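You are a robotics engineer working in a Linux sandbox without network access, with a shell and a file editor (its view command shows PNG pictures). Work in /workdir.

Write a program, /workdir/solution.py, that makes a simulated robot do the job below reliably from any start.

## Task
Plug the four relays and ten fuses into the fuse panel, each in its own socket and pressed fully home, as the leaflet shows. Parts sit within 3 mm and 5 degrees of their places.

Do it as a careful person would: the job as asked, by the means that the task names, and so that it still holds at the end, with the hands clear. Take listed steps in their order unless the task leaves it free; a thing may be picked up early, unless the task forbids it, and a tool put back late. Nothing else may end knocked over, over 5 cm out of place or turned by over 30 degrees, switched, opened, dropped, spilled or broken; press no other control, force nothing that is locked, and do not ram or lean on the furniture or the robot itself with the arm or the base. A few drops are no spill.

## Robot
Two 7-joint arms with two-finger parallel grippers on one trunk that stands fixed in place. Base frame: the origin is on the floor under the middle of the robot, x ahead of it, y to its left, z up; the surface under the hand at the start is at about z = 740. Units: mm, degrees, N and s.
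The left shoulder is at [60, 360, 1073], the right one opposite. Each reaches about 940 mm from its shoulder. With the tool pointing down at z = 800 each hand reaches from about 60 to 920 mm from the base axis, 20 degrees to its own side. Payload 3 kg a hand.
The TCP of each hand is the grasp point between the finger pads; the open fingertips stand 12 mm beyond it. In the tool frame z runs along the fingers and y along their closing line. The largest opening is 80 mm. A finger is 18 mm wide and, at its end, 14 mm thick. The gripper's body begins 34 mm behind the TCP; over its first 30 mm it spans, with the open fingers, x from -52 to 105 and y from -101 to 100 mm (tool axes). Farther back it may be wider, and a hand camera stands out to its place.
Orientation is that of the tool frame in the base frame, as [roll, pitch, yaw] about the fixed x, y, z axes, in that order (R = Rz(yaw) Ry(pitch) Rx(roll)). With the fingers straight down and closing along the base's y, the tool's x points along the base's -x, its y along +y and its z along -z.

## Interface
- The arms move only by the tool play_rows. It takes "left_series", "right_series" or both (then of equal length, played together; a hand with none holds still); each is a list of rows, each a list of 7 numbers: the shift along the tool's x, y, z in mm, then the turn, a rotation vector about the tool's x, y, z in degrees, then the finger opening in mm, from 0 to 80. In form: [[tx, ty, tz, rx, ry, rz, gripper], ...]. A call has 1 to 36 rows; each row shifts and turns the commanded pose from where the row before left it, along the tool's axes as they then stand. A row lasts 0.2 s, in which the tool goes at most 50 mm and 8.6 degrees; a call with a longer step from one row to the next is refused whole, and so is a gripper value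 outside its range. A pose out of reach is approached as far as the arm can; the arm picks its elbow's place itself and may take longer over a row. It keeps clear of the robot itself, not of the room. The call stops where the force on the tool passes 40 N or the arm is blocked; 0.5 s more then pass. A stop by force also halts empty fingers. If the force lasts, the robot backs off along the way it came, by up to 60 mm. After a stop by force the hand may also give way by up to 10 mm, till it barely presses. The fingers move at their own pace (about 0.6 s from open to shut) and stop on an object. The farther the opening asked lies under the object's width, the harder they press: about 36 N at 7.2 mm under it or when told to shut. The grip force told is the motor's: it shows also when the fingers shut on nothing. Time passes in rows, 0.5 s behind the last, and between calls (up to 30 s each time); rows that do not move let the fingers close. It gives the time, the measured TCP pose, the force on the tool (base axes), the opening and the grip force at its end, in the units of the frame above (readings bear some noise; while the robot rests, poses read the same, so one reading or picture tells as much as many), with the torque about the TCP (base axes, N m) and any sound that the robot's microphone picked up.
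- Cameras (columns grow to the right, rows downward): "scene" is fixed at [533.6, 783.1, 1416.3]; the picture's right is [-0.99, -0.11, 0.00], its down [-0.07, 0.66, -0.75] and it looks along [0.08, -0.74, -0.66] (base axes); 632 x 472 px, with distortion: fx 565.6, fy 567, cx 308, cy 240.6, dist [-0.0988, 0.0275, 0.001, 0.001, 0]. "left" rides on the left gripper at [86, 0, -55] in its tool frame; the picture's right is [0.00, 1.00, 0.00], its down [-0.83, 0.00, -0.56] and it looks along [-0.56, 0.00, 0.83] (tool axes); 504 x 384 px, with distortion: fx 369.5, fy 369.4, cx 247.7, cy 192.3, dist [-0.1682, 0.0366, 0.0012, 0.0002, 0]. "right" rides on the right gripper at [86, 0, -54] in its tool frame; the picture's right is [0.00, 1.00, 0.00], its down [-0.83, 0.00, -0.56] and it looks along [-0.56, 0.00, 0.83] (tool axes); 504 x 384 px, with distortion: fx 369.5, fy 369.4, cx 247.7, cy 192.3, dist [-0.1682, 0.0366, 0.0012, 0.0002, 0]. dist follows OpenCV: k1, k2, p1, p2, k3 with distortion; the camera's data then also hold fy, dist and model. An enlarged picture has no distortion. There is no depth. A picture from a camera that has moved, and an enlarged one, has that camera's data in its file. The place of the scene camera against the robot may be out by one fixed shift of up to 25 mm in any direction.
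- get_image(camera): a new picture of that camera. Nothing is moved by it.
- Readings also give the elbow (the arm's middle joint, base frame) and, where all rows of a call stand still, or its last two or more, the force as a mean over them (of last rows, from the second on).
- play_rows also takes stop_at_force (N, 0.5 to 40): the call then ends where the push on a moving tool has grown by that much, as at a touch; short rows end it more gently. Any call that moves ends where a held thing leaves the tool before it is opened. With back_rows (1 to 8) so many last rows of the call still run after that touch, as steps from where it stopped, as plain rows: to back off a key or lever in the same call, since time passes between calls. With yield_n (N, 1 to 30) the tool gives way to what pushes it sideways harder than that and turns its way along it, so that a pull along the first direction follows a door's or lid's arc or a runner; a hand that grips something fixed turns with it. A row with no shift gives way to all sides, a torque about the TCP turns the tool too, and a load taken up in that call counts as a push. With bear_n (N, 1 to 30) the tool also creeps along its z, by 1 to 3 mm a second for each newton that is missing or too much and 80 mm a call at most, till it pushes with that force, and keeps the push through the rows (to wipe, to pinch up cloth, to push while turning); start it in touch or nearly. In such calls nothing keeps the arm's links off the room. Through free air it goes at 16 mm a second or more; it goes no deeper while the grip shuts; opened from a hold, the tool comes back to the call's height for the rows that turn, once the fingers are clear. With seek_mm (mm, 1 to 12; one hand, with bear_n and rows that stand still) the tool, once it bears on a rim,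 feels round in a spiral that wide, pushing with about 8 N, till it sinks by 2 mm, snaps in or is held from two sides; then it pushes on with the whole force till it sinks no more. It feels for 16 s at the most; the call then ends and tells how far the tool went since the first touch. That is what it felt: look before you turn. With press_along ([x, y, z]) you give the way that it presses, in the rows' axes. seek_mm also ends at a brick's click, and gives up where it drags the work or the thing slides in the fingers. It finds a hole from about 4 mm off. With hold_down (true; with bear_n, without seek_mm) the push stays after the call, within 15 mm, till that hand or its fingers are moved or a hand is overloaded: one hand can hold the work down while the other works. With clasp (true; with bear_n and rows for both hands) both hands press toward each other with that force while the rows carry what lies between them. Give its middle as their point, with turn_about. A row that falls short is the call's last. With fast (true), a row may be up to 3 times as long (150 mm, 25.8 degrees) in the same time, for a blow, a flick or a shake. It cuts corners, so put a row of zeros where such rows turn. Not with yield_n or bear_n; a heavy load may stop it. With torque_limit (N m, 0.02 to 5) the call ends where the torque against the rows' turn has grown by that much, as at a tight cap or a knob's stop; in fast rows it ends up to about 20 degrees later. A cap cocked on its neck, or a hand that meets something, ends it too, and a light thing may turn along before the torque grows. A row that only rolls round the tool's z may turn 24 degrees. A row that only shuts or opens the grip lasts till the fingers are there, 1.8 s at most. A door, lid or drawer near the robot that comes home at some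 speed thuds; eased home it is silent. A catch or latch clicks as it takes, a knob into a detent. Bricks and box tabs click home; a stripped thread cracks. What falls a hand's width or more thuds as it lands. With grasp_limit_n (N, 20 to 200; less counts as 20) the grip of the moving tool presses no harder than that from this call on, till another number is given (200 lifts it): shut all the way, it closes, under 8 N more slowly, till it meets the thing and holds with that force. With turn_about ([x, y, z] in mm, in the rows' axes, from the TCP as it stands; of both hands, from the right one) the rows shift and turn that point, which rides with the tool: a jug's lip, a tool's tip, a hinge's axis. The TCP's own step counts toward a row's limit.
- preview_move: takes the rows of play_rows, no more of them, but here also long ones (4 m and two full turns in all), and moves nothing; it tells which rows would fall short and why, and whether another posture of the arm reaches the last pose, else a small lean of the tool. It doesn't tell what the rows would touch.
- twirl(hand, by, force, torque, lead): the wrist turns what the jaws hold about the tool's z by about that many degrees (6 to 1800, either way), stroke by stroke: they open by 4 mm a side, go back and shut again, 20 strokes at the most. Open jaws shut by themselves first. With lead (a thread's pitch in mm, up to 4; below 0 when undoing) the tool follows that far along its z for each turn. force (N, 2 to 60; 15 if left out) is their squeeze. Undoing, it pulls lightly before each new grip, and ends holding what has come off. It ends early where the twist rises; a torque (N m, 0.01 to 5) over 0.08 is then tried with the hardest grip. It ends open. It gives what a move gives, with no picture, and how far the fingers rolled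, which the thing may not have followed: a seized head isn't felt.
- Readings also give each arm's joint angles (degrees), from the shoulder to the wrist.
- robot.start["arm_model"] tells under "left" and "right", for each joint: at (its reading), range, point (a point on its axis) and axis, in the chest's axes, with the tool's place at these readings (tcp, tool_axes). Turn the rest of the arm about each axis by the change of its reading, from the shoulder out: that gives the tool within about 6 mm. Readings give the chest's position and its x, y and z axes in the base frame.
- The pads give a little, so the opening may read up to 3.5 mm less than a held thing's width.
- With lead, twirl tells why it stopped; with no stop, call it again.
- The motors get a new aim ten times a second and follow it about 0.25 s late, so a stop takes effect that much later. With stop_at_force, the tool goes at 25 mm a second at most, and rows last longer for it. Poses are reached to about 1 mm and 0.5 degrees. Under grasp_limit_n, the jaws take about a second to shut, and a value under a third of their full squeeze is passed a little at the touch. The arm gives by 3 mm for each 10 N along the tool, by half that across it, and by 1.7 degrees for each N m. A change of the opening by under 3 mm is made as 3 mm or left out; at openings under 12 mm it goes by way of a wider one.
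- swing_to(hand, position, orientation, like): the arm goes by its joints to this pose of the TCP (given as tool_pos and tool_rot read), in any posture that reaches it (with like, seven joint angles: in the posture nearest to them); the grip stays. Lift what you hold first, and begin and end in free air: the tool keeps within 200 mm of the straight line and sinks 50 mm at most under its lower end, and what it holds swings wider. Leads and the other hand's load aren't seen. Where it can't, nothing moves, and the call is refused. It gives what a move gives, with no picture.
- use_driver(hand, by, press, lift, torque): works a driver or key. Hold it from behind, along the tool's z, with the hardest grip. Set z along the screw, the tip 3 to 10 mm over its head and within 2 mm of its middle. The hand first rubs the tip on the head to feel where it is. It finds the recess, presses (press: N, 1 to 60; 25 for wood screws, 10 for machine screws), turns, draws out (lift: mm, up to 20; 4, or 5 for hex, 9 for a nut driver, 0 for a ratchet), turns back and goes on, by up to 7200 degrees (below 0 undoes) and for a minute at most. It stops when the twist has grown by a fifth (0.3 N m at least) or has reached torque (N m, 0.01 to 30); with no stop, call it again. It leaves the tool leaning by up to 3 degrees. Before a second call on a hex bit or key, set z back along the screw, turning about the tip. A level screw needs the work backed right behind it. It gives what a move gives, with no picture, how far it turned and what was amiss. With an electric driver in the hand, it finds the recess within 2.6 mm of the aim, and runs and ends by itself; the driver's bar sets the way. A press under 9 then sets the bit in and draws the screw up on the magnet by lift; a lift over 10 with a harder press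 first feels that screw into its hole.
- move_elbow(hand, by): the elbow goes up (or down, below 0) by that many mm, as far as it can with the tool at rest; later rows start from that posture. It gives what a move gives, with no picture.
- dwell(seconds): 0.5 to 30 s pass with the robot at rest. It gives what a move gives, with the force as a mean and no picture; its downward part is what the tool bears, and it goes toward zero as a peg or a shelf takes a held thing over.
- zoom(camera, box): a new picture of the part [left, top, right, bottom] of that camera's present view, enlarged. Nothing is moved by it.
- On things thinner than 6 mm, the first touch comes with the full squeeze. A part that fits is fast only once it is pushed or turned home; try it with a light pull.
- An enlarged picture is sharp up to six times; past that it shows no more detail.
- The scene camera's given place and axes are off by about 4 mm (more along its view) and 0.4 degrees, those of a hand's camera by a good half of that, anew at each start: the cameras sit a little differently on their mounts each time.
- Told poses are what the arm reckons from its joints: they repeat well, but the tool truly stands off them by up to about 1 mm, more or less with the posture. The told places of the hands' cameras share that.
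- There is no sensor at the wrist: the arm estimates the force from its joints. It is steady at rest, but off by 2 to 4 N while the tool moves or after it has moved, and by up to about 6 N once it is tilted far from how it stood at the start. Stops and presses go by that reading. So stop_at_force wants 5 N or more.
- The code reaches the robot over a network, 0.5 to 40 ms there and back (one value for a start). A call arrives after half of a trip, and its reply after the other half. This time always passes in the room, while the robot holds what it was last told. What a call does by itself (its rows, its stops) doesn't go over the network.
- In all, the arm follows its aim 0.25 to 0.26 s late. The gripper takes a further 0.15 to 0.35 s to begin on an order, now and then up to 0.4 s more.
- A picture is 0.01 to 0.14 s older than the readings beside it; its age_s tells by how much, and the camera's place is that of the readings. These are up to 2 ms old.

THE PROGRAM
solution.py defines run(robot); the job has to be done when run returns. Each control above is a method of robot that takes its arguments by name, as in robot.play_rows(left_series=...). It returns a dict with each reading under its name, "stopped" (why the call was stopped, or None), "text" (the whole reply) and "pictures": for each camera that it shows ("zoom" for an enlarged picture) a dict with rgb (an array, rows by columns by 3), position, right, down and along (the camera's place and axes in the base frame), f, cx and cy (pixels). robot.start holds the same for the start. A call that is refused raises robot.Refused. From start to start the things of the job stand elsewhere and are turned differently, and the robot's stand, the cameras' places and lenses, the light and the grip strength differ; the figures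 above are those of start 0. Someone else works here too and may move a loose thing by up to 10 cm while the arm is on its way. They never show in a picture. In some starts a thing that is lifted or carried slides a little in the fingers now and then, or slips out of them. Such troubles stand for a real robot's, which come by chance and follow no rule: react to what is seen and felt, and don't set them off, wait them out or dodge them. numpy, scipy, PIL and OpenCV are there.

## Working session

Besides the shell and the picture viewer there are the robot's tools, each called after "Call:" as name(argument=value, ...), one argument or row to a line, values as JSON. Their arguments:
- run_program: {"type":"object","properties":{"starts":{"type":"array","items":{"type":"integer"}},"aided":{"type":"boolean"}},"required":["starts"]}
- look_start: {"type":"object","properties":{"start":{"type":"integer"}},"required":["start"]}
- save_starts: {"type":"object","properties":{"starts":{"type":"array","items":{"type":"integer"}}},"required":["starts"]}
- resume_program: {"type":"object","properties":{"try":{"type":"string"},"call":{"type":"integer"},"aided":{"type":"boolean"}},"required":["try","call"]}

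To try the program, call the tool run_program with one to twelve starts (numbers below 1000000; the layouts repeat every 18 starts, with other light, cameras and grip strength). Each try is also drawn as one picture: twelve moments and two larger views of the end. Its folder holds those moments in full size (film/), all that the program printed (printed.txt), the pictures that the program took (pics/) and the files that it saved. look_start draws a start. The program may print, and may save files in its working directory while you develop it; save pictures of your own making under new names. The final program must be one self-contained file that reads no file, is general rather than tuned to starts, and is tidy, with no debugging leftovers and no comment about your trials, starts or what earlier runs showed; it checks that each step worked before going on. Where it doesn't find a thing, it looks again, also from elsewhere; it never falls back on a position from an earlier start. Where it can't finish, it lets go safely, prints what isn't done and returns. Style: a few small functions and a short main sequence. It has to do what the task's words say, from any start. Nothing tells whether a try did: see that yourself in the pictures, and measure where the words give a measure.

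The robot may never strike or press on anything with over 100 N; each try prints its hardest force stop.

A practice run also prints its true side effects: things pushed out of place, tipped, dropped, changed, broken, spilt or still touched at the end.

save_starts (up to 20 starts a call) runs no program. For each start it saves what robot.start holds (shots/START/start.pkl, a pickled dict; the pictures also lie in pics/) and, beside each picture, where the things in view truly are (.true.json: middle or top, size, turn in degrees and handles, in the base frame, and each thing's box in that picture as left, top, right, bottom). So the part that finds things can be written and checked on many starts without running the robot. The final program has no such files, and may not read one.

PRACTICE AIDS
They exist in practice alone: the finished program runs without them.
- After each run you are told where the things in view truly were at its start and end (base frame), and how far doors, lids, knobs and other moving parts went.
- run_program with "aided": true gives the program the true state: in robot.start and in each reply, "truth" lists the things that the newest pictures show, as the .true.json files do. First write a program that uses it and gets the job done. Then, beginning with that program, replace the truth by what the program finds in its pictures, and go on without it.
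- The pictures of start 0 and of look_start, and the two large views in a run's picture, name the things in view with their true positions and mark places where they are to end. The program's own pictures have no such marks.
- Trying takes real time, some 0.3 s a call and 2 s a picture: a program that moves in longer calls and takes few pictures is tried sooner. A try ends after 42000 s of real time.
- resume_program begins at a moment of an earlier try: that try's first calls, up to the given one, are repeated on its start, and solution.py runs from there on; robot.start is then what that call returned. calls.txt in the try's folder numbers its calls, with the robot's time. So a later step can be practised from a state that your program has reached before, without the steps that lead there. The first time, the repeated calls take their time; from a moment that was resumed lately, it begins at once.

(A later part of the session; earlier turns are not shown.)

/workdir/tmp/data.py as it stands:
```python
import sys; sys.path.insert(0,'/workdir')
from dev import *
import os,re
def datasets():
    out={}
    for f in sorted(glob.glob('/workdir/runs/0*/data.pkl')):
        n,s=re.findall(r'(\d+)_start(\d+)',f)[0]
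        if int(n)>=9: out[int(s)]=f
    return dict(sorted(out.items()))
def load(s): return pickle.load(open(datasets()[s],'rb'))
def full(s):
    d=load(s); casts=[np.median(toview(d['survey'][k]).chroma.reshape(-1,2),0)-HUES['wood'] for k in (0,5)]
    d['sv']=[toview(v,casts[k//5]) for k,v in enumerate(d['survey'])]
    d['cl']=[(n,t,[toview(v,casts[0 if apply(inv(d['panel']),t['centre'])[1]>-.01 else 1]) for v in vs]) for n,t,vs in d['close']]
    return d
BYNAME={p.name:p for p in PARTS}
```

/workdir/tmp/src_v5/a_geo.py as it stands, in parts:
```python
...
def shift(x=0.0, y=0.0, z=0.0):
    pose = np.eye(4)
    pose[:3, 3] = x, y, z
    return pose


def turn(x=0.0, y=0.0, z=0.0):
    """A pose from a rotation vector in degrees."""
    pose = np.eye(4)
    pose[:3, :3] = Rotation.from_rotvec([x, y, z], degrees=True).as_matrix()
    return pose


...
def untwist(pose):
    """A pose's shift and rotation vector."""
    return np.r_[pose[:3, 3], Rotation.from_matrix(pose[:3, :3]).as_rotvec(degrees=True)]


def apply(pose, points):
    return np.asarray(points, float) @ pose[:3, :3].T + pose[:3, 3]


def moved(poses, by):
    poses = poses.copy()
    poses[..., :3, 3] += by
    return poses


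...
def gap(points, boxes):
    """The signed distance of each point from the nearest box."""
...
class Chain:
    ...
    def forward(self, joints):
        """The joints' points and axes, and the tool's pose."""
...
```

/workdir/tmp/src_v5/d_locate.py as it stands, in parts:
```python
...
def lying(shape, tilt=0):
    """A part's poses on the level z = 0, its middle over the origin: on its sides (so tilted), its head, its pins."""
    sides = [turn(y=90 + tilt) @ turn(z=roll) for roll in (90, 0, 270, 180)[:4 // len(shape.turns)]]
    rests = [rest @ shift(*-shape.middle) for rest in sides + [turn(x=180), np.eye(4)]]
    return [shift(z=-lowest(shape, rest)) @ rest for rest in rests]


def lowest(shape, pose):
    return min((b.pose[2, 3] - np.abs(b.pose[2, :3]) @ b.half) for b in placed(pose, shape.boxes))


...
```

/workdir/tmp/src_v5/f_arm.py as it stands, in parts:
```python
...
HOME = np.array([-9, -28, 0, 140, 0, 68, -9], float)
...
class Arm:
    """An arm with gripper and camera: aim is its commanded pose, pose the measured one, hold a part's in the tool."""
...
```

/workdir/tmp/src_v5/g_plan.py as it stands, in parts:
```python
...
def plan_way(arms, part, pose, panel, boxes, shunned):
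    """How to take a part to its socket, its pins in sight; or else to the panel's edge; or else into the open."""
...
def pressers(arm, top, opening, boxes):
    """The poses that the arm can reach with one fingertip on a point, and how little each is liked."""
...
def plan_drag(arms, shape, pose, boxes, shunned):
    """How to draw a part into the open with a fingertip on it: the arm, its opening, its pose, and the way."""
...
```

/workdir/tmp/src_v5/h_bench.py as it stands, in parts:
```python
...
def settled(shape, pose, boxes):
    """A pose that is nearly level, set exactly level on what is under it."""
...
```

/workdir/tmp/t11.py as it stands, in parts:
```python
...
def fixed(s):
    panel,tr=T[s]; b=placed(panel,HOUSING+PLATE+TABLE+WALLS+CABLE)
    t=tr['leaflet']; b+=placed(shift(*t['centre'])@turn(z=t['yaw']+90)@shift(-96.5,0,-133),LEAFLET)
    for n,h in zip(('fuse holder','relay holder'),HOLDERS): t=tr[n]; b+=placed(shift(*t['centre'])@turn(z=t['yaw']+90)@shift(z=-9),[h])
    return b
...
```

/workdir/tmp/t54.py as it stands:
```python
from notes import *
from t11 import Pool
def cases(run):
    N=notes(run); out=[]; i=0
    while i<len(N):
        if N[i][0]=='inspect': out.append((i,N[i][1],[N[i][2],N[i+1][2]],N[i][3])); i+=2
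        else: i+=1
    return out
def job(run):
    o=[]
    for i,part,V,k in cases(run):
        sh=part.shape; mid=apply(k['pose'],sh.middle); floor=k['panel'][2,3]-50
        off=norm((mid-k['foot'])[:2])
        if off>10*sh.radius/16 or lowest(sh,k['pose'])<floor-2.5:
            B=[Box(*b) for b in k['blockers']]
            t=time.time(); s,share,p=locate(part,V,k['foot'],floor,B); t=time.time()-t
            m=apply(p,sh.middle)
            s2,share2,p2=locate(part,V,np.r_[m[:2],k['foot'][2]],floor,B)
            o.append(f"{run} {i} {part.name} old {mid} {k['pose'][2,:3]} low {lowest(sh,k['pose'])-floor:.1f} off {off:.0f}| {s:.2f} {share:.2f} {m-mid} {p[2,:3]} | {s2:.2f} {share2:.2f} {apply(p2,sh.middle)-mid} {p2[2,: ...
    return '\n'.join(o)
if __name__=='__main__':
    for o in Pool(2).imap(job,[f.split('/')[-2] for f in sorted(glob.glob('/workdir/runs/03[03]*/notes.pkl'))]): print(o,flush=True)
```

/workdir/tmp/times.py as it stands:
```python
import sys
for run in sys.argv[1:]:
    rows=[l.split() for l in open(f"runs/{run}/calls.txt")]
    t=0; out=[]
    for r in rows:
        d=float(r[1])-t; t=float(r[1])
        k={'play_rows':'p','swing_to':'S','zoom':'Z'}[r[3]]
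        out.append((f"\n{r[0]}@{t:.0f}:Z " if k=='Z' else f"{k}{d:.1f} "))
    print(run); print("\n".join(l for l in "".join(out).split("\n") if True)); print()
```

```bash
cd /workdir && sed -n 1,45p tmp/t11.py; cat tmp/t55.py | head -40
```

```text
import sys; sys.path.insert(0,'/workdir/tmp')
from data import *
from multiprocessing import Pool
R=pickle.load(open('/workdir/tmp/poses.pkl','rb')); T=pickle.load(open('/workdir/tmp/truths.pkl','rb'))
def fixed(s):
    panel,tr=T[s]; b=placed(panel,HOUSING+PLATE+TABLE+WALLS+CABLE)
    t=tr['leaflet']; b+=placed(shift(*t['centre'])@turn(z=t['yaw']+90)@shift(-96.5,0,-133),LEAFLET)
    for n,h in zip(('fuse holder','relay holder'),HOLDERS): t=tr[n]; b+=placed(shift(*t['centre'])@turn(z=t['yaw']+90)@shift(z=-9),[h])
    return b
def scene(s):
    class Rb: start=pickle.load(open(f'/workdir/shots/{s}/start.pkl','rb'))
    arms=[Arm(Rb,'right'),Arm(Rb,'left')]; panel=T[s][0]; fx=fixed(s)
    P={n:settled(BYNAME[n].shape,p,fx) for ss,n,p in R if ss==s}
    return arms,panel,fx,P
def play(arms,part,pose,panel,fx,boxes):
    t0=time.time(); txt=f'{part.name} {apply(inv(panel),apply(pose,part.shape.middle)).round()} up{pose[2,:3].round(1)}'; n=0; odd=False; sh=[]; ok=False
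    bench=Bench.__new__(Bench); bench.panel,bench.fixed=panel,fx
    try:
        for n in range(7):
            pl=plan_way(arms,part,pose,panel,boxes,sh)
            if pl is None:
                a,op,tool,way=plan_drag(arms,part.shape,pose,boxes,sh); sh.append(tool); pose=moved(pose,way); txt+=f' | drag {a.hand[0]}{op} {way[:2].round()} lean {np.degrees(np.arccos(-tool[2,2])):.0f}'; odd=True
                ax=np.abs(pose[2,:3]).argmax(); pose=turned(pose,part.shape.middle,np.degrees(np.cross(pose[:3,ax]*np.sign(pose[2,ax]),UP)))
                pose=shift(z=bench.ground(apply(pose,part.shape.middle))[2]-lowest(part.shape,pose))@pose
                continue
            if pl.arm is not arms[0]: arms.reverse()
            e=pl.goal@inv(pl.hold)
            txt+=f' | {pl.arm.hand[0]} w{pl.width:.0f} p{pl.play:.1f} lean {np.degrees(np.arccos(-pl.tool[2,2])):.0f}>{np.degrees(np.arccos(-e[2,2])):.0f}'
            odd|=abs(pl.width-part.shape.width)>.1 or pl.play!=4.5
            pose=pl.goal
            if pl.goal[2,2]>.9: odd|=e[1,0]>-.9; ok=True; break
            txt+=f' y{apply(inv(panel),pl.goal[:3,3])[1]:.0f}' if pl.goal[2,3]>panel[2,3] else ' open'
        odd|=n!=1
    except Trouble as e: txt+=' '+str(e); odd=True
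    return odd,ok,txt+f' t {time.time()-t0:.1f}'
def job(s):
    arms,panel,fx,P=scene(s); out=[]
    for part in PARTS:
        if part.name not in P: out.append(f'{s} {part.name} missing'); continue
        boxes=fx+sum((placed(p,BYNAME[n].shape.boxes) for n,p in P.items() if n!=part.name),[])
        odd,ok,txt=play(arms,part,P[part.name],panel,fx,boxes)
        if odd: out.append(f'{s} '+'FAIL '*(not ok)+txt)
        P[part.name]=panel@part.socket
    return out
if __name__=='__main__':
from t54 import *
def job2(run):
    o=[]
    for i,part,V,k in cases(run):
        sh=part.shape; mid=apply(k['pose'],sh.middle); floor=k['panel'][2,3]-50
        off=norm((mid-k['foot'])[:2])
        if off>0.6*sh.radius:
            B=[Box(*b) for b in k['blockers']]
            t=time.time(); s,share,p=locate(part,V,k['foot'],floor,B); t=time.time()-t
            m=apply(p,sh.middle); col=tint(part,p,V,B); shared=(gap(body_points(sh,p),B)<-1).mean()
            if s>0.55 and share>0.5: o.append(f"{run} {i} {part.name} old {mid} {k['pose'][2,:3]} | {s:.2f} {share:.2f} {m-mid} {p[2,:3]} col {col} shared {shared} {t:.1f}s")
    return '\n'.join(o)
if __name__=='__main__':
    for o in Pool(2).imap(job2,[f.split('/')[-2] for f in sorted(glob.glob('/workdir/runs/03[03]*/notes.pkl'))]): print(o,flush=True)
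```

```bash
cd /workdir && cat > tmp/t60.py <<'E'
from t11 import *
def sc(s=9019,like=None):
    class Rb: start=pickle.load(open(f'/workdir/shots/{s}/start.pkl','rb'))
    like=like if like is not None else next(k for k in T if k%18==s%18)
    arms=[Arm(Rb,'right'),Arm(Rb,'left')]
    for a in arms: a.joints=HOME.copy()
    return arms,T[like][0],fixed(like)
if __name__=='__main__':
    arms,panel,fx=sc(); a=arms[1]; print(a.chain.points[1],a.chain.low,a.chain.high)
    part=BYNAME['black relay']
    for x,y in ((916,283),(940,272),(964,262),(964,330)):
      for r in (0,1):
        pose=shift(x,y,740)@turn(z=-68)@lying(part.shape)[r]
        mid=apply(pose,part.shape.middle); print('AT',mid,norm(mid-a.chain.points[1]),pose[:3,2], 'leaflet gap',gap(mid,fx[-4:-2]))
        pl=plan_way(arms,part,pose,panel,fx,[]); print(' plan',pl and (pl.arm.hand,np.degrees(np.arccos(-pl.tool[2,2]))))
        for op in (0,80):
            t,d=pressers(a,np.r_[mid[:2],768],op,fx); t2,d2=pressers(a,np.r_[mid[:2],768],op,[]); print(' pressers',op,len(t),len(t2))
        try: arm,op,tool,way=plan_drag(arms,part.shape,pose,fx,[]); print(' drag',op,untwist(tool),np.degrees(np.arccos(-tool[2,2])),way)
        except Lost as e: print(' ',e)
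    # greatest reach of the model
    rng=np.random.default_rng(0); J=rng.uniform(a.chain.low+3,a.chain.high-3,(200000,7)); J[:,3]=a.chain.low[3]+3+rng.uniform(0,30,len(J))
    tools=a.chain.forward(J)[2]
    for off in ((0,0,0),(0,0,12),(0,47,12)):
        p=tools[:,:3,3]+tools[:,:3,:3]@off; d=norm(p-a.chain.points[1],axis=1); k=d.argmax(); print(off,d[k],J[k])
E
cd tmp && python t60.py
```

```text
[  60.2  360.  1073.3] [-164.  -99. -164.    6. -164.  -33. -209.] [164.  99. 164. 174. 164. 179. 119.]
AT [916.   283.   753.95] 916.6826400123435 [ 0.37 -0.93  0.  ] leaflet gap 61.84710280330093
 plan None
 pressers 0 87 115
 pressers 80 93 110
 drag 0 [910.96 283.   777.68 116.4  116.4   20.53] 20.00000000000001 [-80.   0.   0.]
AT [916.   283.   753.95] 916.6826400123435 [ 0.37 -0.93  0.  ] leaflet gap 61.84710280330093
 plan None
 pressers 0 87 115
 pressers 80 93 110
 drag 0 [910.96 283.   777.68 116.4  116.4   20.53] 20.00000000000001 [-80.   0.   0.]
AT [940.   272.   753.95] 940.0938583460695 [ 0.37 -0.93  0.  ] leaflet gap 54.40626269134823
 plan None
 pressers 0 7 45
 pressers 80 11 75
 drag 0 [934.02 279.99 777.21 122.3   93.84  38.56] 34.999999999999986 [-69.28  40.     0.  ]
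AT [940.   272.   753.95] 940.0938583460695 [ 0.37 -0.93  0.  ] leaflet gap 54.40626269134823
 plan None
 pressers 0 7 45
 pressers 80 11 75
 drag 0 [934.02 279.99 777.21 122.3   93.84  38.56] 34.999999999999986 [-69.28  40.     0.  ]
AT [964.   262.   753.95] 963.5573996913728 [ 0.37 -0.93  0.  ] leaflet gap 47.969432271016814
 plan None
 pressers 0 0 0
 pressers 80 0 17
  no hand gets at it
AT [964.   262.   753.95] 963.5573996913728 [ 0.37 -0.93  0.  ] leaflet gap 47.969432271016814
 plan None
 pressers 0 0 0
 pressers 80 0 17
  no hand gets at it
AT [964.   330.   753.95] 959.0301676694013 [ 0.37 -0.93  0.  ] leaflet gap 114.6967813658757
 plan None
 pressers 0 0 0
 pressers 80 4 22
  no hand gets at it
AT [964.   330.   753.95] 959.0301676694013 [ 0.37 -0.93  0.  ] leaflet gap 114.6967813658757
 plan None
 pressers 0 0 0
 pressers 80 4 22
  no hand gets at it
(0, 0, 0) 944.3687858680694 [ -73.15   32.9   -37.07   25.88   -2.53   11.41 -136.93]
(0, 0, 12) 955.454752698018 [-119.66  -91.89  118.48   26.25   -0.69    9.17 -148.28]
(0, 47, 12) 976.4758554245946 [-137.17  -85.89  -76.73   27.57    2.91   17.62  -83.57]
```

```bash
cd /workdir && cat > tmp/t61.py <<'E'
from t60 import *
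def cases(n=3000):
    rng=np.random.default_rng(1); out=[]; S={}
    for s in T: S.setdefault(s%18,s)
    sh=np.array([[60,360,1073.],[60,-360,1073.]]); total=0
    for s in S.values():
        fx=fixed(s); P={n:settled(BYNAME[n].shape,p,fx) for ss,n,p in R if ss==s}
        small=[b for b in fx if b.half.max()<250]
        for name,p in P.items():
            shape=BYNAME[name].shape
            for k in range(24):
                a,r=rng.uniform(0,2*np.pi),rng.uniform(30,100)
                q=moved(p,[r*np.cos(a),r*np.sin(a),0])
                if np.abs(q[2,:3]).max()<0.99: q=shift(*apply(q,shape.middle)[:2],740)@turn(z=rng.uniform(0,360))@lying(shape)[0]
                q=shift(z=740-lowest(shape,q))@q; m=apply(q,shape.middle)
                if gap(m,small)<25: continue
                total+=1; d=norm(sh-m,axis=1).min()
                if d>905: out.append((s,name,q,d))
    return out,total
def job(c):
    s,name,q,d=c; arms,panel,fx=sc(s,s); part=BYNAME[name]; t=time.time()
    try: arm,op,tool,way=plan_drag(arms,part.shape,q,fx,[]); return True,time.time()-t
    except Lost: return plan_way(arms,part,q,panel,fx,[]) is not None,time.time()-t
if __name__=='__main__':
    C,total=cases(); print(len(C),total); res=Pool(2).map(job,C)
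    ok=np.array([r[0] for r in res]); d=np.array([c[3] for c in C]); print('time',np.mean([r[1] for r in res]),max(r[1] for r in res))
    for lo in range(905,1030,10):
        m=(d>=lo)&(d<lo+10); print(lo,m.sum(),ok[m].sum())
    print('fail share',(~ok).sum(),(~ok).sum()/total)
    for c,o in zip(C,ok):
        if not o and c[3]<965: print(c[0]%18,c[1],apply(c[2],BYNAME[c[1]].shape.middle).round(),round(c[3]),'leaflet',gap(apply(c[2],BYNAME[c[1]].shape.middle),fixed(c[0])[-4:-2]).round())
E
cd tmp && time python t61.py
```

```text
144 3919
time 4.831425774428579 9.250675201416016
905 29 29
915 34 33
925 27 27
935 15 14
945 13 10
955 11 4
965 5 0
975 3 0
985 2 0
995 2 0
1005 3 0
1015 0 0
1025 0 0
fail share 27 0.006889512630773156
0 brown blade fuse [ 921. -183.  743.] 939 leaflet 30.0
1 black relay [970. 359. 754.] 964 leaflet 145.0
3 green maxi fuse [ 958. -311.  744.] 958 leaflet 44.0
3 green maxi fuse [ 946. -330.  744.] 945 leaflet 62.0
4 yellow relay [967. 303. 754.] 963 leaflet 136.0
4 yellow blade fuse [ 946. -318.  743.] 946 leaflet 48.0
11 grey relay [969. 413. 754.] 965 leaflet 133.0
11 blue maxi fuse [ 951. -226.  744.] 959 leaflet 71.0
13 green relay [960. 258. 754.] 960 leaflet 147.0
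13 green blade fuse [847. -21. 743.] 919 leaflet 63.0
15 red maxi fuse [ 945. -233.  744.] 952 leaflet 42.0
17 orange maxi fuse [ 928. -110.  744.] 961 leaflet 56.0
real	6m15.808s
user	11m16.339s
sys	0m5.837s
```

```bash
cd /workdir && python tmp/times.py 040_start9015 | cut -c1-150 | awk '{printf "%s | ", $0} NR%3==0{print ""}'; echo; python tmp/times.py 040_start9011 | cut -c1-260 | awk '{printf "%s | ", $0} NR%3==0{print ""}'
```

```text
040_start9015 | S1.6 S2.0  | 3@4:Z S2.9 p1.6 p3.2 p1.4 S1.9  | 
9@15:Z S2.0  | 11@17:Z S3.0  | 13@20:Z  | 
14@20:Z S5.9  | 16@26:Z S1.5  | 18@27:Z S3.0  | 
20@30:Z S1.6  | 22@32:Z S3.4  | 24@35:Z S3.1 S2.9 p1.3 p3.1 p1.4 S1.8  | 
31@49:Z S1.9  | 33@51:Z S3.1  | 35@54:Z  | 
36@54:Z S5.2  | 38@59:Z S1.7  | 40@61:Z S2.9  | 
42@64:Z S1.7  | 44@66:Z S3.5  | 46@69:Z S3.6  | 
48@73:Z S1.6  | 50@74:Z S2.9  | 52@77:Z S1.8  | 
54@79:Z S3.3  | 56@82:Z S2.9 S2.5  | 59@88:Z S2.2  | 
61@90:Z S3.0  | 63@93:Z S2.3  | 65@96:Z S3.3  | 
67@99:Z S19.8  | 69@119:Z S2.4  | 71@121:Z S6.2  | 
73@127:Z S4.9  | 75@132:Z S18.5  | 77@151:Z S1.7 S2.8  | 
80@155:Z S9.5  | 82@165:Z S2.8  | 84@168:Z S24.1  | 
86@192:Z S4.8  | 88@196:Z S9.1  | 90@206:Z S3.6  | 
92@209:Z S25.8  | 94@235:Z S4.2  | 96@239:Z S7.3  | 
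98@246:Z S3.8  | 100@250:Z S6.8  | 102@257:Z S2.5  | 
104@260:Z S7.0 S3.6  | 107@270:Z S3.1  | 109@273:Z S6.8  | 
111@280:Z S4.4  | 113@284:Z S9.4  | 115@294:Z S3.0  | 
117@297:Z S17.1  | 119@314:Z S1.6 S2.7  | 122@318:Z S6.0  | 
124@324:Z S4.9  | 126@329:Z S10.0 p1.1  | 129@340:Z p3.1 p0.9 p1.1 p1.4 S1.4 S2.5 p1.8 p1.8 p1.1 p1.2 S2.3  | 
141@359:Z S5.6 S4.7 p1.9  | 145@371:Z p2.9 p0.9 p1.2 p1.3 S1.5 S4.0 S1.0 p1.5 p1.9  | 155@387:Z p1.6 p0.8 p0.7 p0.7 p0.8 p0.7 p0.8 p0.7 p0.7 p0.7 p0.8 p0.7 p0.7 p0.8 p0.7 p0.7 p0.8 p0.7 p0.8 p1.6 p1.4 p1.1 S6.2 S1.3 p1.3  | 
181@415:Z p3.1 p1.0 p1.1 p1.3 S1.2 S3.1 p1.7 p2.0 p1.1 p1.2 S2.4  | 193@434:Z S4.7 S4.6 S1.0 p1.2  | 198@446:Z p3.1 p0.9 p1.2 p1.3 S1.6 S2.4 S2.5 S1.0 p1.5 p1.8  | 
209@463:Z p1.6 p0.7 p0.8 p0.7 p0.7 p0.7 p0.8 p0.7 p0.7 p0.8 p0.7 p0.8 p0.7 p0.7 p0.8 p0.7 p0.7 p0.7 p0.8 p0.7 p1.5 p1.5 p1.1 S4.0 S1.3 p1.3  | 236@489:Z p3.1 p1.0 p0.9 p1.3 S1.2 S2.9 p1.8 p1.5 p1.4 p1.3 S3.3  | 248@509:Z S6.5 S1.0 p1.3  | 
252@518:Z p2.9 p1.1 p1.2 p1.3 S1.4 S2.4 S2.4 S1.1 p1.5 p2.0  | 263@535:Z p1.7 p0.7 p0.8 p0.7 p0.7 p0.8 p0.7 p0.7 p0.8 p0.7 p0.7 p0.8 p0.7 p0.7 p0.8 p0.7 p0.7 p0.8 p0.7 p1.5 p1.2 p1.1 S5.7 S3.5 p1.2  | 289@564:Z p3.1 p1.1 p1.2 p1.3 S2.1 S4.1 S1.2 p1.8 p1.5 p1.5 p1.2 S2.4  | 
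302@587:Z S7.1 S4.0 p1.3  | 306@599:Z p3.1 p1.1 p1.2 p1.5 S1.3 S2.5 S2.4 S0.9 p1.6 p1.9  | 317@617:Z p1.6 p0.8 p0.7 p0.7 p0.8 p0.7 p0.7 p0.8 p0.7 p0.7 p0.8 p0.7 p0.7 p0.8 p0.7 p0.7 p0.8 p0.7 p0.8 p1.5 p1.4 p1.2 S2.7  | 
341@639:Z S6.0 p1.3  | 344@646:Z p3.1 p1.4 p0.7 p1.1 p1.4 S1.2 S1.8 p1.8 p1.7 p0.9 p1.1 S2.4 S3.8 p1.2  | 359@670:Z p3.1 p1.7 p1.1 p1.4 S1.5 S2.3 S2.4 S0.9 p1.6 p1.9  | 
370@688:Z p1.7 p0.7 p0.7 p0.8 p0.7 p0.8 p0.7 p0.7 p0.7 p0.8 p0.7 p0.7 p0.8 p0.7 p0.8 p0.7 p0.7 p0.7 p0.8 p1.3 p1.2 p1.1 S3.4 S1.5 p1.3  | 396@712:Z p3.2 p1.1 p1.1 p1.4 S1.1 S2.2 p1.7 p2.1 p1.4 p1.2 S2.5 S3.8 p1.0  | 410@736:Z p3.1 p1.9 p1.1 p1.3 S2.1 S2.6 S2.3 S1.0 p1.5 p2.0  | 
421@755:Z p1.8 p0.7 p0.8 p0.8 p0.7 p0.8 p0.7 p0.7 p0.8 p0.7 p0.7 p0.8 p0.7 p0.7 p0.8 p0.7 p0.7 p1.4 p1.4 p1.1 S2.8 S2.6 p1.2  | 445@779:Z p3.1 p1.6 p1.3 p1.4 S1.2 S1.8 p1.8 p1.9 p1.5 p1.3 S2.6 S3.8 p1.2  | 459@804:Z p3.2 p1.8 p1.1 p1.3 S1.4 S3.2 S2.4 S0.9 p1.6 p1.8  | 
470@822:Z p1.8 p0.7 p0.7 p0.7 p0.8 p0.7 p0.8 p0.7 p0.7 p0.7 p0.8 p0.7 p0.8 p0.7 p0.7 p0.8 p0.7 p0.7 p1.3 p1.5 p1.1 S2.6 S2.4 p2.0  | 495@847:Z p2.8 p1.4 p0.7 p1.1 p1.4 S1.4 S2.7 S0.9 p1.8 p1.9 p1.4 p1.1 S2.6 S3.6 p1.3  | 511@874:Z p3.1 p1.3 p0.8 p0.9 p1.3 S1.4 S2.4 S2.4 S0.9 p1.6 p2.0  | 
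523@892:Z p1.7 p0.7 p0.8 p0.7 p0.7 p0.8 p0.7 p0.7 p0.8 p0.7 p0.7 p0.8 p0.7 p0.7 p0.8 p0.7 p0.7 p0.8 p0.7 p1.3 p1.2 p1.1 S2.5  | 547@913:Z S4.2 p0.9  | 550@918:Z p3.2 p1.3 p0.7 p1.2 p1.3 S1.3 S3.1 S1.0 p1.7 p1.9 p1.1 p1.2 S2.0 S3.8 p0.9  | 
566@944:Z p2.9 p1.4 p0.7 p0.9 p1.4 S1.4 S2.4 S2.4 S1.0 p1.5 p1.9  | 578@962:Z p1.9 p0.7 p0.8 p0.7 p0.7 p0.8 p0.7 p0.7 p0.8 p0.7 p0.7 p0.8 p0.7 p0.7 p0.8 p1.3 p1.1 p1.2 S2.2 S2.0 p1.2  | 600@983:Z p2.8 p1.5 p1.1 p1.4 S1.1 S1.3 p1.7 p1.8 p1.1 p1.1 S2.2 S3.7 p1.0  | 
614@1005:Z p2.9 p1.4 p0.7 p1.1 p1.3 S1.4 S2.4 S2.4 S1.0 p1.5 p1.9  | 626@1023:Z p1.8 p0.7 p0.7 p0.8 p0.7 p0.8 p0.7 p0.7 p0.8 p0.7 p0.7 p0.8 p0.7 p0.7 p0.8 p1.3 p1.1 p1.2 S3.3 S2.4 S1.1 p1.4  | 649@1046:Z p3.1 p1.3 p0.8 p0.8 p1.4 S1.7 S2.3 p1.8 p2.0 p1.4 p1.2 S2.1 S3.8 p1.2  | 
664@1071:Z p3.0 p1.3 p0.8 p1.1 p1.3 S1.4 S2.3 S2.4 S0.9 p1.6 p1.9  | 676@1090:Z p1.7 p0.8 p0.7 p0.8 p0.7 p0.7 p0.8 p0.7 p0.7 p0.8 p0.7 p0.7 p0.7 p0.8 p0.7 p1.4 p1.1 p1.1 S2.9 S2.6 p1.2  | 698@1112:Z p3.1 p1.4 p0.7 p1.1 p1.4 S1.2 S4.3 p1.8 p1.5 p1.5 p1.2 S2.2 S4.0 p1.1  | 
713@1138:Z p3.0 p1.7 p1.3 p1.4 S4.4 S0.9 p1.6 p1.9  | 722@1154:Z p1.8 p0.7 p0.8 p0.7 p0.7 p0.8 p0.7 p0.7 p0.8 p0.7 p0.7 p0.8 p0.7 p0.7 p0.8 p1.3 p1.4 p1.2 S3.6 p1.1  | 743@1175:Z p3.1 p1.6 p1.1 p1.4 S4.0 p1.8 p1.9 p1.1 p1.2 S2.4 S3.8 p1.2  | 
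756@1200:Z p3.1 p1.4 p0.7 p1.1 p1.4 S4.3 S1.0 p1.5 p2.0  | 766@1216:Z p1.8 p0.7 p0.7 p0.8 p0.7 p0.8 p0.7 p0.7 p0.8 p0.7 p0.7 p0.7 p0.8 p0.7 p0.8 p1.3 p1.1 p1.2 S1.7 S2.1 p0.9  | 788@1237:Z p3.0 p1.3 p0.8 p1.1 p1.3 S2.6 p1.7 p1.9 p1.4 p1.2 S2.6 S3.7 p1.2  | 
802@1261:Z p3.0 p1.4 p0.7 p1.1 p1.4 S1.3 S2.4 S2.3 S1.0 p1.6 p1.9  | 814@1279:Z p1.8 p0.7 p0.8 p0.7 p0.7 p0.8 p0.7 p0.7 p0.8 p0.7 p0.7 p0.8 p0.7 p0.7 p0.8 p1.3 p1.5 p1.1 S2.8  | 834@1298:Z S3.5 S0.8  | 
 | 
040_start9011 | S1.4 S2.2  | 3@4:Z S2.6 p1.5 p3.2 p1.5 S1.3  | 
9@14:Z S2.1  | 11@16:Z S3.2  | 13@19:Z  | 
14@19:Z S5.2  | 16@24:Z S2.1  | 18@26:Z S2.9  | 
20@29:Z S1.6  | 22@31:Z S3.9  | 24@35:Z S3.6 S3.0 p1.4 p3.1 p1.4 S1.2  | 
31@48:Z S2.0  | 33@50:Z S3.1  | 35@54:Z  | 
36@54:Z S4.7  | 38@58:Z S2.3  | 40@61:Z S2.8  | 
42@63:Z S1.5  | 44@65:Z S3.2  | 46@68:Z S3.7  | 
48@72:Z S1.6  | 50@73:Z S2.0  | 52@75:Z S1.5  | 
54@77:Z S3.3  | 56@80:Z S3.1 S2.1  | 59@85:Z S1.4  | 
61@87:Z S1.9  | 63@89:Z S1.6  | 65@90:Z S3.8  | 
67@94:Z S20.3  | 69@115:Z S2.6  | 71@117:Z S8.6  | 
73@126:Z S2.7  | 75@128:Z S5.3  | 77@134:Z S3.6  | 
79@137:Z S10.8  | 81@148:Z S4.4  | 83@153:Z S10.7  | 
85@163:Z S2.2  | 87@166:Z S6.6  | 89@172:Z S2.8  | 
91@175:Z S7.2  | 93@182:Z S3.6  | 95@186:Z S6.7  | 
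97@193:Z S3.7  | 99@196:Z S6.8  | 101@203:Z S3.6  | 
103@207:Z S31.6  | 105@238:Z S2.8  | 107@241:Z S12.0 S3.8  | 
110@257:Z S2.9  | 112@260:Z S7.1  | 114@267:Z S2.9  | 
116@270:Z S16.3  | 118@286:Z S3.8  | 120@290:Z S8.8  | 
122@299:Z S3.8  | 124@303:Z S9.5 S2.6 p1.8  | 128@317:Z p3.1 p0.9 p1.1 p1.5 S1.3 S2.0 p1.7 p1.8 p1.1 p1.2 S2.3  | 
140@335:Z S5.5 S4.3 S1.0 p1.2  | 145@347:Z p3.0 p1.1 p1.1 p1.3 S1.2 p7.2 p1.5 p1.7  | 154@365:Z p1.6 p0.7 p0.7 p0.7 p0.7 p0.7 p0.8 p0.7 p0.7 p0.7 p0.7 p0.8 p0.7 p0.7 p0.7 p0.7 p0.7 p0.8 p0.7 p1.5 p1.4 p1.1 S4.7 S3.3 p1.3  | 
180@393:Z p3.0 p1.2 p1.1 p1.3 S1.1 S1.7 p1.7 p1.8 p1.8 p1.1 S2.4  | 192@411:Z S6.1 S2.5 S2.4 p1.6  | 197@424:Z p3.1 p0.9 p1.3 p1.3 S4.3 S1.2 p1.5 p1.9  | 
206@439:Z p1.6 p0.8 p0.7 p0.7 p0.7 p0.7 p0.7 p0.7 p0.8 p0.7 p0.7 p0.7 p0.7 p0.7 p0.7 p0.8 p0.7 p0.7 p0.7 p1.5 p1.1 p1.2 S6.3 S3.4 p1.2  | 232@468:Z p2.9 p1.0 p0.9 p1.3 S5.0 S1.3 p1.7 p1.9 p1.6 p1.1 S2.7  | 244@490:Z S6.3 S2.3 S2.4 p1.2  | 
249@502:Z p3.1 p1.1 p1.1 p1.4 S4.2 S1.1 p1.5 p2.0  | 258@518:Z p1.7 p0.7 p0.7 p0.7 p0.7 p0.7 p0.8 p0.7 p0.7 p0.7 p0.7 p0.7 p0.7 p0.8 p0.7 p0.7 p0.7 p0.7 p0.7 p0.8 p1.5 p1.6 p1.1 S6.8 S3.6 p1.2  | 285@549:Z p3.1 p1.1 p1.1 p1.5 S1.7 p0.7 p1.2 S2.3  | 
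294@561:Z S3.1  | 296@564:Z S21.6  | 298@586:Z S3.0  | 
300@589:Z S7.0  | 302@596:Z S2.5  | 304@599:Z S22.2  | 
306@621:Z S2.6  | 308@624:Z S15.8 p1.3  | 311@641:Z p3.1 p0.9 p1.2 p1.3 S1.2 S1.9 S0.9 p1.8 p1.7 p1.1 p1.2 S2.4  | 
324@659:Z S5.2 S4.2 S1.0 p1.2  | 329@671:Z p3.1 p1.1 p1.1 p1.4 S1.3 S4.0 S1.0 p1.5 p2.0  | 339@688:Z p1.5 p0.7 p0.7 p0.7 p0.7 p0.8 p0.7 p0.7 p0.7 p0.7 p0.7 p0.8 p0.7 p0.7 p0.7 p0.7 p0.7 p0.7 p0.8 p1.5 p1.1 p1.1 S4.0  | 
363@710:Z S5.3 S3.4 p1.2  | 367@720:Z p3.0 p1.3 p0.7 p1.1 p1.3 S4.2 S1.4 p1.7 p1.9 p1.1 p1.2 S2.8 S3.8 S1.8 p1.2  | 383@748:Z p3.0 p1.3 p0.7 p0.9 p1.5 S4.1 S1.3 p1.5 p2.0  | 
393@764:Z p1.5 p0.8 p0.7 p0.7 p0.7 p0.7 p0.7 p0.7 p0.8 p0.7 p0.7 p0.7 p0.7 p0.7 p0.7 p0.7 p0.8 p0.7 p1.3 p1.1 p1.1 S3.8 S1.8 p1.1  | 418@788:Z p3.2 p1.3 p0.7 p1.6 p1.3 S1.4 S5.3 S1.0 p1.7 p1.8 p1.2 p1.1 S2.7 S4.2 S1.0 p0.7  | 435@818:Z p3.0 p1.3 p0.7 p1.1 p1.3 S1.2 S3.9 p1.5 p1.9  | 
445@834:Z p1.8 p0.7 p0.8 p0.7 p0.7 p0.7 p0.8 p0.7 p0.7 p0.8 p0.7 p0.7 p0.7 p0.7 p0.7 p0.7 p0.8 p0.7 p1.3 p1.1 p1.1 S15.1 p1.5 S3.6 p2.1 p1.8 p3.9 p1.1 S2.1 S3.4 S0.9  | 477@887:Z S1.9 S2.0  | 480@891:Z p19.6 S1.3 S3.6 p2.1 p1.7 p6.6 p1.0 S2.3  | 
489@930:Z S3.7  | 491@933:Z p30.3 S3.5 p2.1 p2.1 p7.3 p1.0 S2.2  | 499@982:Z S3.6  | 
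501@985:Z p27.4 S2.1 p2.1 p2.0 p7.3 p1.0 S2.4  | 509@1030:Z S3.6  | 511@1033:Z S14.1 p1.1  | 
514@1048:Z p3.2 p1.3 p0.7 p1.6 p0.7 p1.1 S1.8 S1.3 p5.1 p1.4 p1.2 S2.5  | 527@1070:Z S3.6  | 529@1074:Z S7.7 p0.7  | 
532@1082:Z p3.1 p1.7 p1.1 p1.4 S1.1 S2.2 p1.7 p2.1 p0.9 p1.1 S2.4 S3.7 p1.2  | 546@1106:Z p3.1 p1.3 p0.7 p1.2 p1.3 S1.3 S2.4 S2.3 S0.9 p1.5 p1.8  | 558@1124:Z p1.5 p0.8 p0.7 p0.7 p0.7 p0.7 p0.7 p0.8 p0.7 p0.7 p0.7 p0.7 p0.7 p0.8 p0.7 p0.7 p0.7 p1.3 p1.4 p1.1 S3.4 p1.2  | 
581@1146:Z p3.2 p1.6 p1.1 p1.3 S1.2 S3.2 p1.7 p1.7 p1.5 p1.2 S4.3 S2.3 S2.4 p1.2  | 596@1173:Z p3.0 p1.3 p0.7 p1.1 p1.4 S1.3 S3.9 S0.9 p1.6 p1.9  | 607@1190:Z p1.8 p0.7 p0.7 p0.7 p0.8 p0.7 p0.7 p0.7 p0.7 p0.7 p0.8 p0.7 p0.7 p0.7 p0.7 p0.7 p0.7 p0.8 p1.3 p1.4 p1.1 S3.2 S4.2  | 
631@1216:Z S4.8 S2.6 p0.9  | 635@1224:Z p2.9 p1.4 p0.7 p0.9 p1.3 S1.2 S2.1 p1.7 p2.1 p0.9 p1.1 S1.9 S3.7 p1.2  | 650@1247:Z p3.1 p1.3 p0.8 p0.9 p1.3 S1.3 S2.3 S2.3 S1.0 p1.5 p1.9  | 
662@1265:Z p1.7 p0.7 p0.7 p0.7 p0.7 p0.7 p0.8 p0.7 p0.7 p0.7 p0.7 p0.7 p0.8 p0.7 p0.7 p0.7 p1.5 p1.1 p1.2 S2.8 S2.4 p1.2  | 685@1287:Z p3.1 p1.3 p0.7 p1.1 p1.4 S1.2 S4.5 p1.7 p1.9 p1.2 p1.1 S2.0 S3.6 p1.3  | 700@1314:Z p3.1 p1.3 p0.8 p1.1 p1.3 S1.4 S2.3 S2.2 S1.0 p1.5 p1.9  | 
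712@1331:Z p1.8 p0.7 p0.7 p0.7 p0.7 p0.8 p0.7 p0.7 p0.7 p0.7 p0.7 p0.7 p0.8 p0.7 p0.7 p0.7 p0.7 p1.3 p1.4 p1.1 p1.1 p0.9 p2.6 p0.7 p0.7 p0.7 p0.7 p0.7 p0.8 p0.7 p0.7 p0.7 p0.7 p0.7 p0.8 p0.7 p0.7 p3.5 p16.4 S3.2 S1.1 p2.1 p1.7 p7.4 p0.9 S2.3  | 759@1402:Z S3.7  | 761@1405:Z S14.5 p1.3  | 
764@1421:Z p2.9 p1.1 p1.1 p1.5 S1.9 S4.8 p1.8 p1.6 p1.4 p1.1 S3.2 S3.5  | 777@1447:Z S3.5  | 779@1451:Z S8.2 p0.9  | 
782@1460:Z p3.1 p1.3 p0.7 p1.0 p1.3 S1.1 S2.0 p1.7 p2.3 p1.4 p1.1 S3.9 S2.4 S2.2 p1.2  | 798@1486:Z p3.1 p1.4 p0.7 p1.1 p1.3 S1.4 S2.3 S2.3 S1.0 p1.5 p2.0  | 810@1505:Z p1.7 p0.8 p0.7 p0.7 p0.7 p0.7 p0.8 p0.7 p0.7 p0.7 p0.7 p0.7 p0.8 p0.7 p0.7 p0.7 p1.3 p1.4 p1.2 p1.1 p1.0 p2.6 p0.7 p0.7 p0.7 p0.7 p0.7 p0.8 p0.7 p0.7 p0.7 p0.7 p0.7 p0.8 p0.7 p0.7 p3.5 S3.3 p1.1  | 
850@1544:Z p3.1 p1.3 p0.7 p1.1 p1.3 S3.5 p1.7 p2.1 p1.1 p1.1 S2.2 S3.7 p1.2  | 864@1568:Z p3.2 p1.3 p0.7 p1.1 p1.3 S4.2 S1.0 p1.5 p1.8  | 874@1584:Z p1.7 p0.7 p0.8 p0.7 p0.7 p0.7 p0.7 p0.7 p0.8 p0.7 p0.7 p0.7 p0.7 p0.8 p0.7 p0.7 p1.3 p1.1 p1.1 p1.1 p1.0 p2.6 p0.7 p0.7 p0.7 p0.7 p0.7 p0.8 p0.7 p0.7 p0.7 p0.7 p0.7 p0.7 p0.8 p0.7 p3.5 p13.7 S1.1 S2.8 p2.1 p1.7 p3.9 p1.0 S1.9 S3.7  | 
921@1650:Z S3.5  | 923@1654:Z S8.2 p1.3  | 926@1663:Z p2.9 p1.4 p0.7 p1.1 p1.3 S1.9 S1.4 p1.7 p1.5 p1.6 p1.1 S2.5 S3.7 p1.2  | 
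941@1687:Z p2.9 p1.4 p0.7 p0.9 p1.3 S4.2 S1.0 p1.5 p1.9  | 951@1703:Z p1.8 p0.7 p0.7 p0.7 p0.7 p0.7 p0.7 p0.8 p0.7 p0.7 p0.7 p0.7 p0.8 p0.7 p0.7 p0.7 p1.3 p1.1 p1.1 S3.0 S2.5 p1.1  | 974@1725:Z p3.1 p1.3 p0.7 p1.3 p1.4 S5.0 S1.0 p1.7 p1.9 p1.4 p1.1 S2.4 S3.7 p1.2  | 
989@1753:Z p1.3 S3.7  | 992@1758:Z S2.8  | 994@1760:Z S17.7 S2.2 S1.9 p0.8  | 
999@1783:Z p3.2 p1.3 p0.7 p1.1 p1.3 S3.2 p1.7 p1.8 p1.3 p1.2 S5.0 S2.3 S2.4 p0.7  | 1014@1810:Z p3.0 p1.3 p0.7 p1.1 p1.4 S4.2 S0.9 p1.6 p1.6  | 1024@1826:Z p1.7 p0.7 p0.7 p0.8 p0.7 p0.7 p0.7 p0.7 p0.7 p0.7 p0.8 p0.7 p0.7 p0.7 p0.7 p0.7 p0.7 p1.6 p1.1 p1.1 p1.1 p1.1 p2.5 p0.7 p0.7 p0.7 p0.7 p0.8 p0.7 p0.7 p0.7 p0.7 p0.7 p0.8 p0.7 p0.7 p3.3 S3.0 S3.4  | 
1064@1867:Z S3.7 S0.8  |  | 
```

```bash
cd /workdir && cmp solution.py tmp/final_v5.py && echo same && wc -l solution.py && python tmp/lint.py solution.py | grep -v shadows; ls; ls -d */04* 2>/dev/null | head -30
```

```text
same
1731 solution.py
unused globals ['run']
long fit_about 28
unused attrs set()
functions 161
__pycache__
build.sh
dev.py
final.sh
lib0.py
mont.py
pics
runs
shots
solution.py
src
start0
tmp
runs/040_start9009
runs/040_start9010
runs/040_start9011
runs/040_start9012
runs/040_start9013
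runs/040_start9014
runs/040_start9015
runs/040_start9016
runs/040_start9017
runs/041_start9018
runs/041_start9019
runs/041_start9020
runs/041_start9021
runs/041_start9022
runs/041_start9023
runs/041_start9024
runs/041_start9025
runs/041_start9026
```

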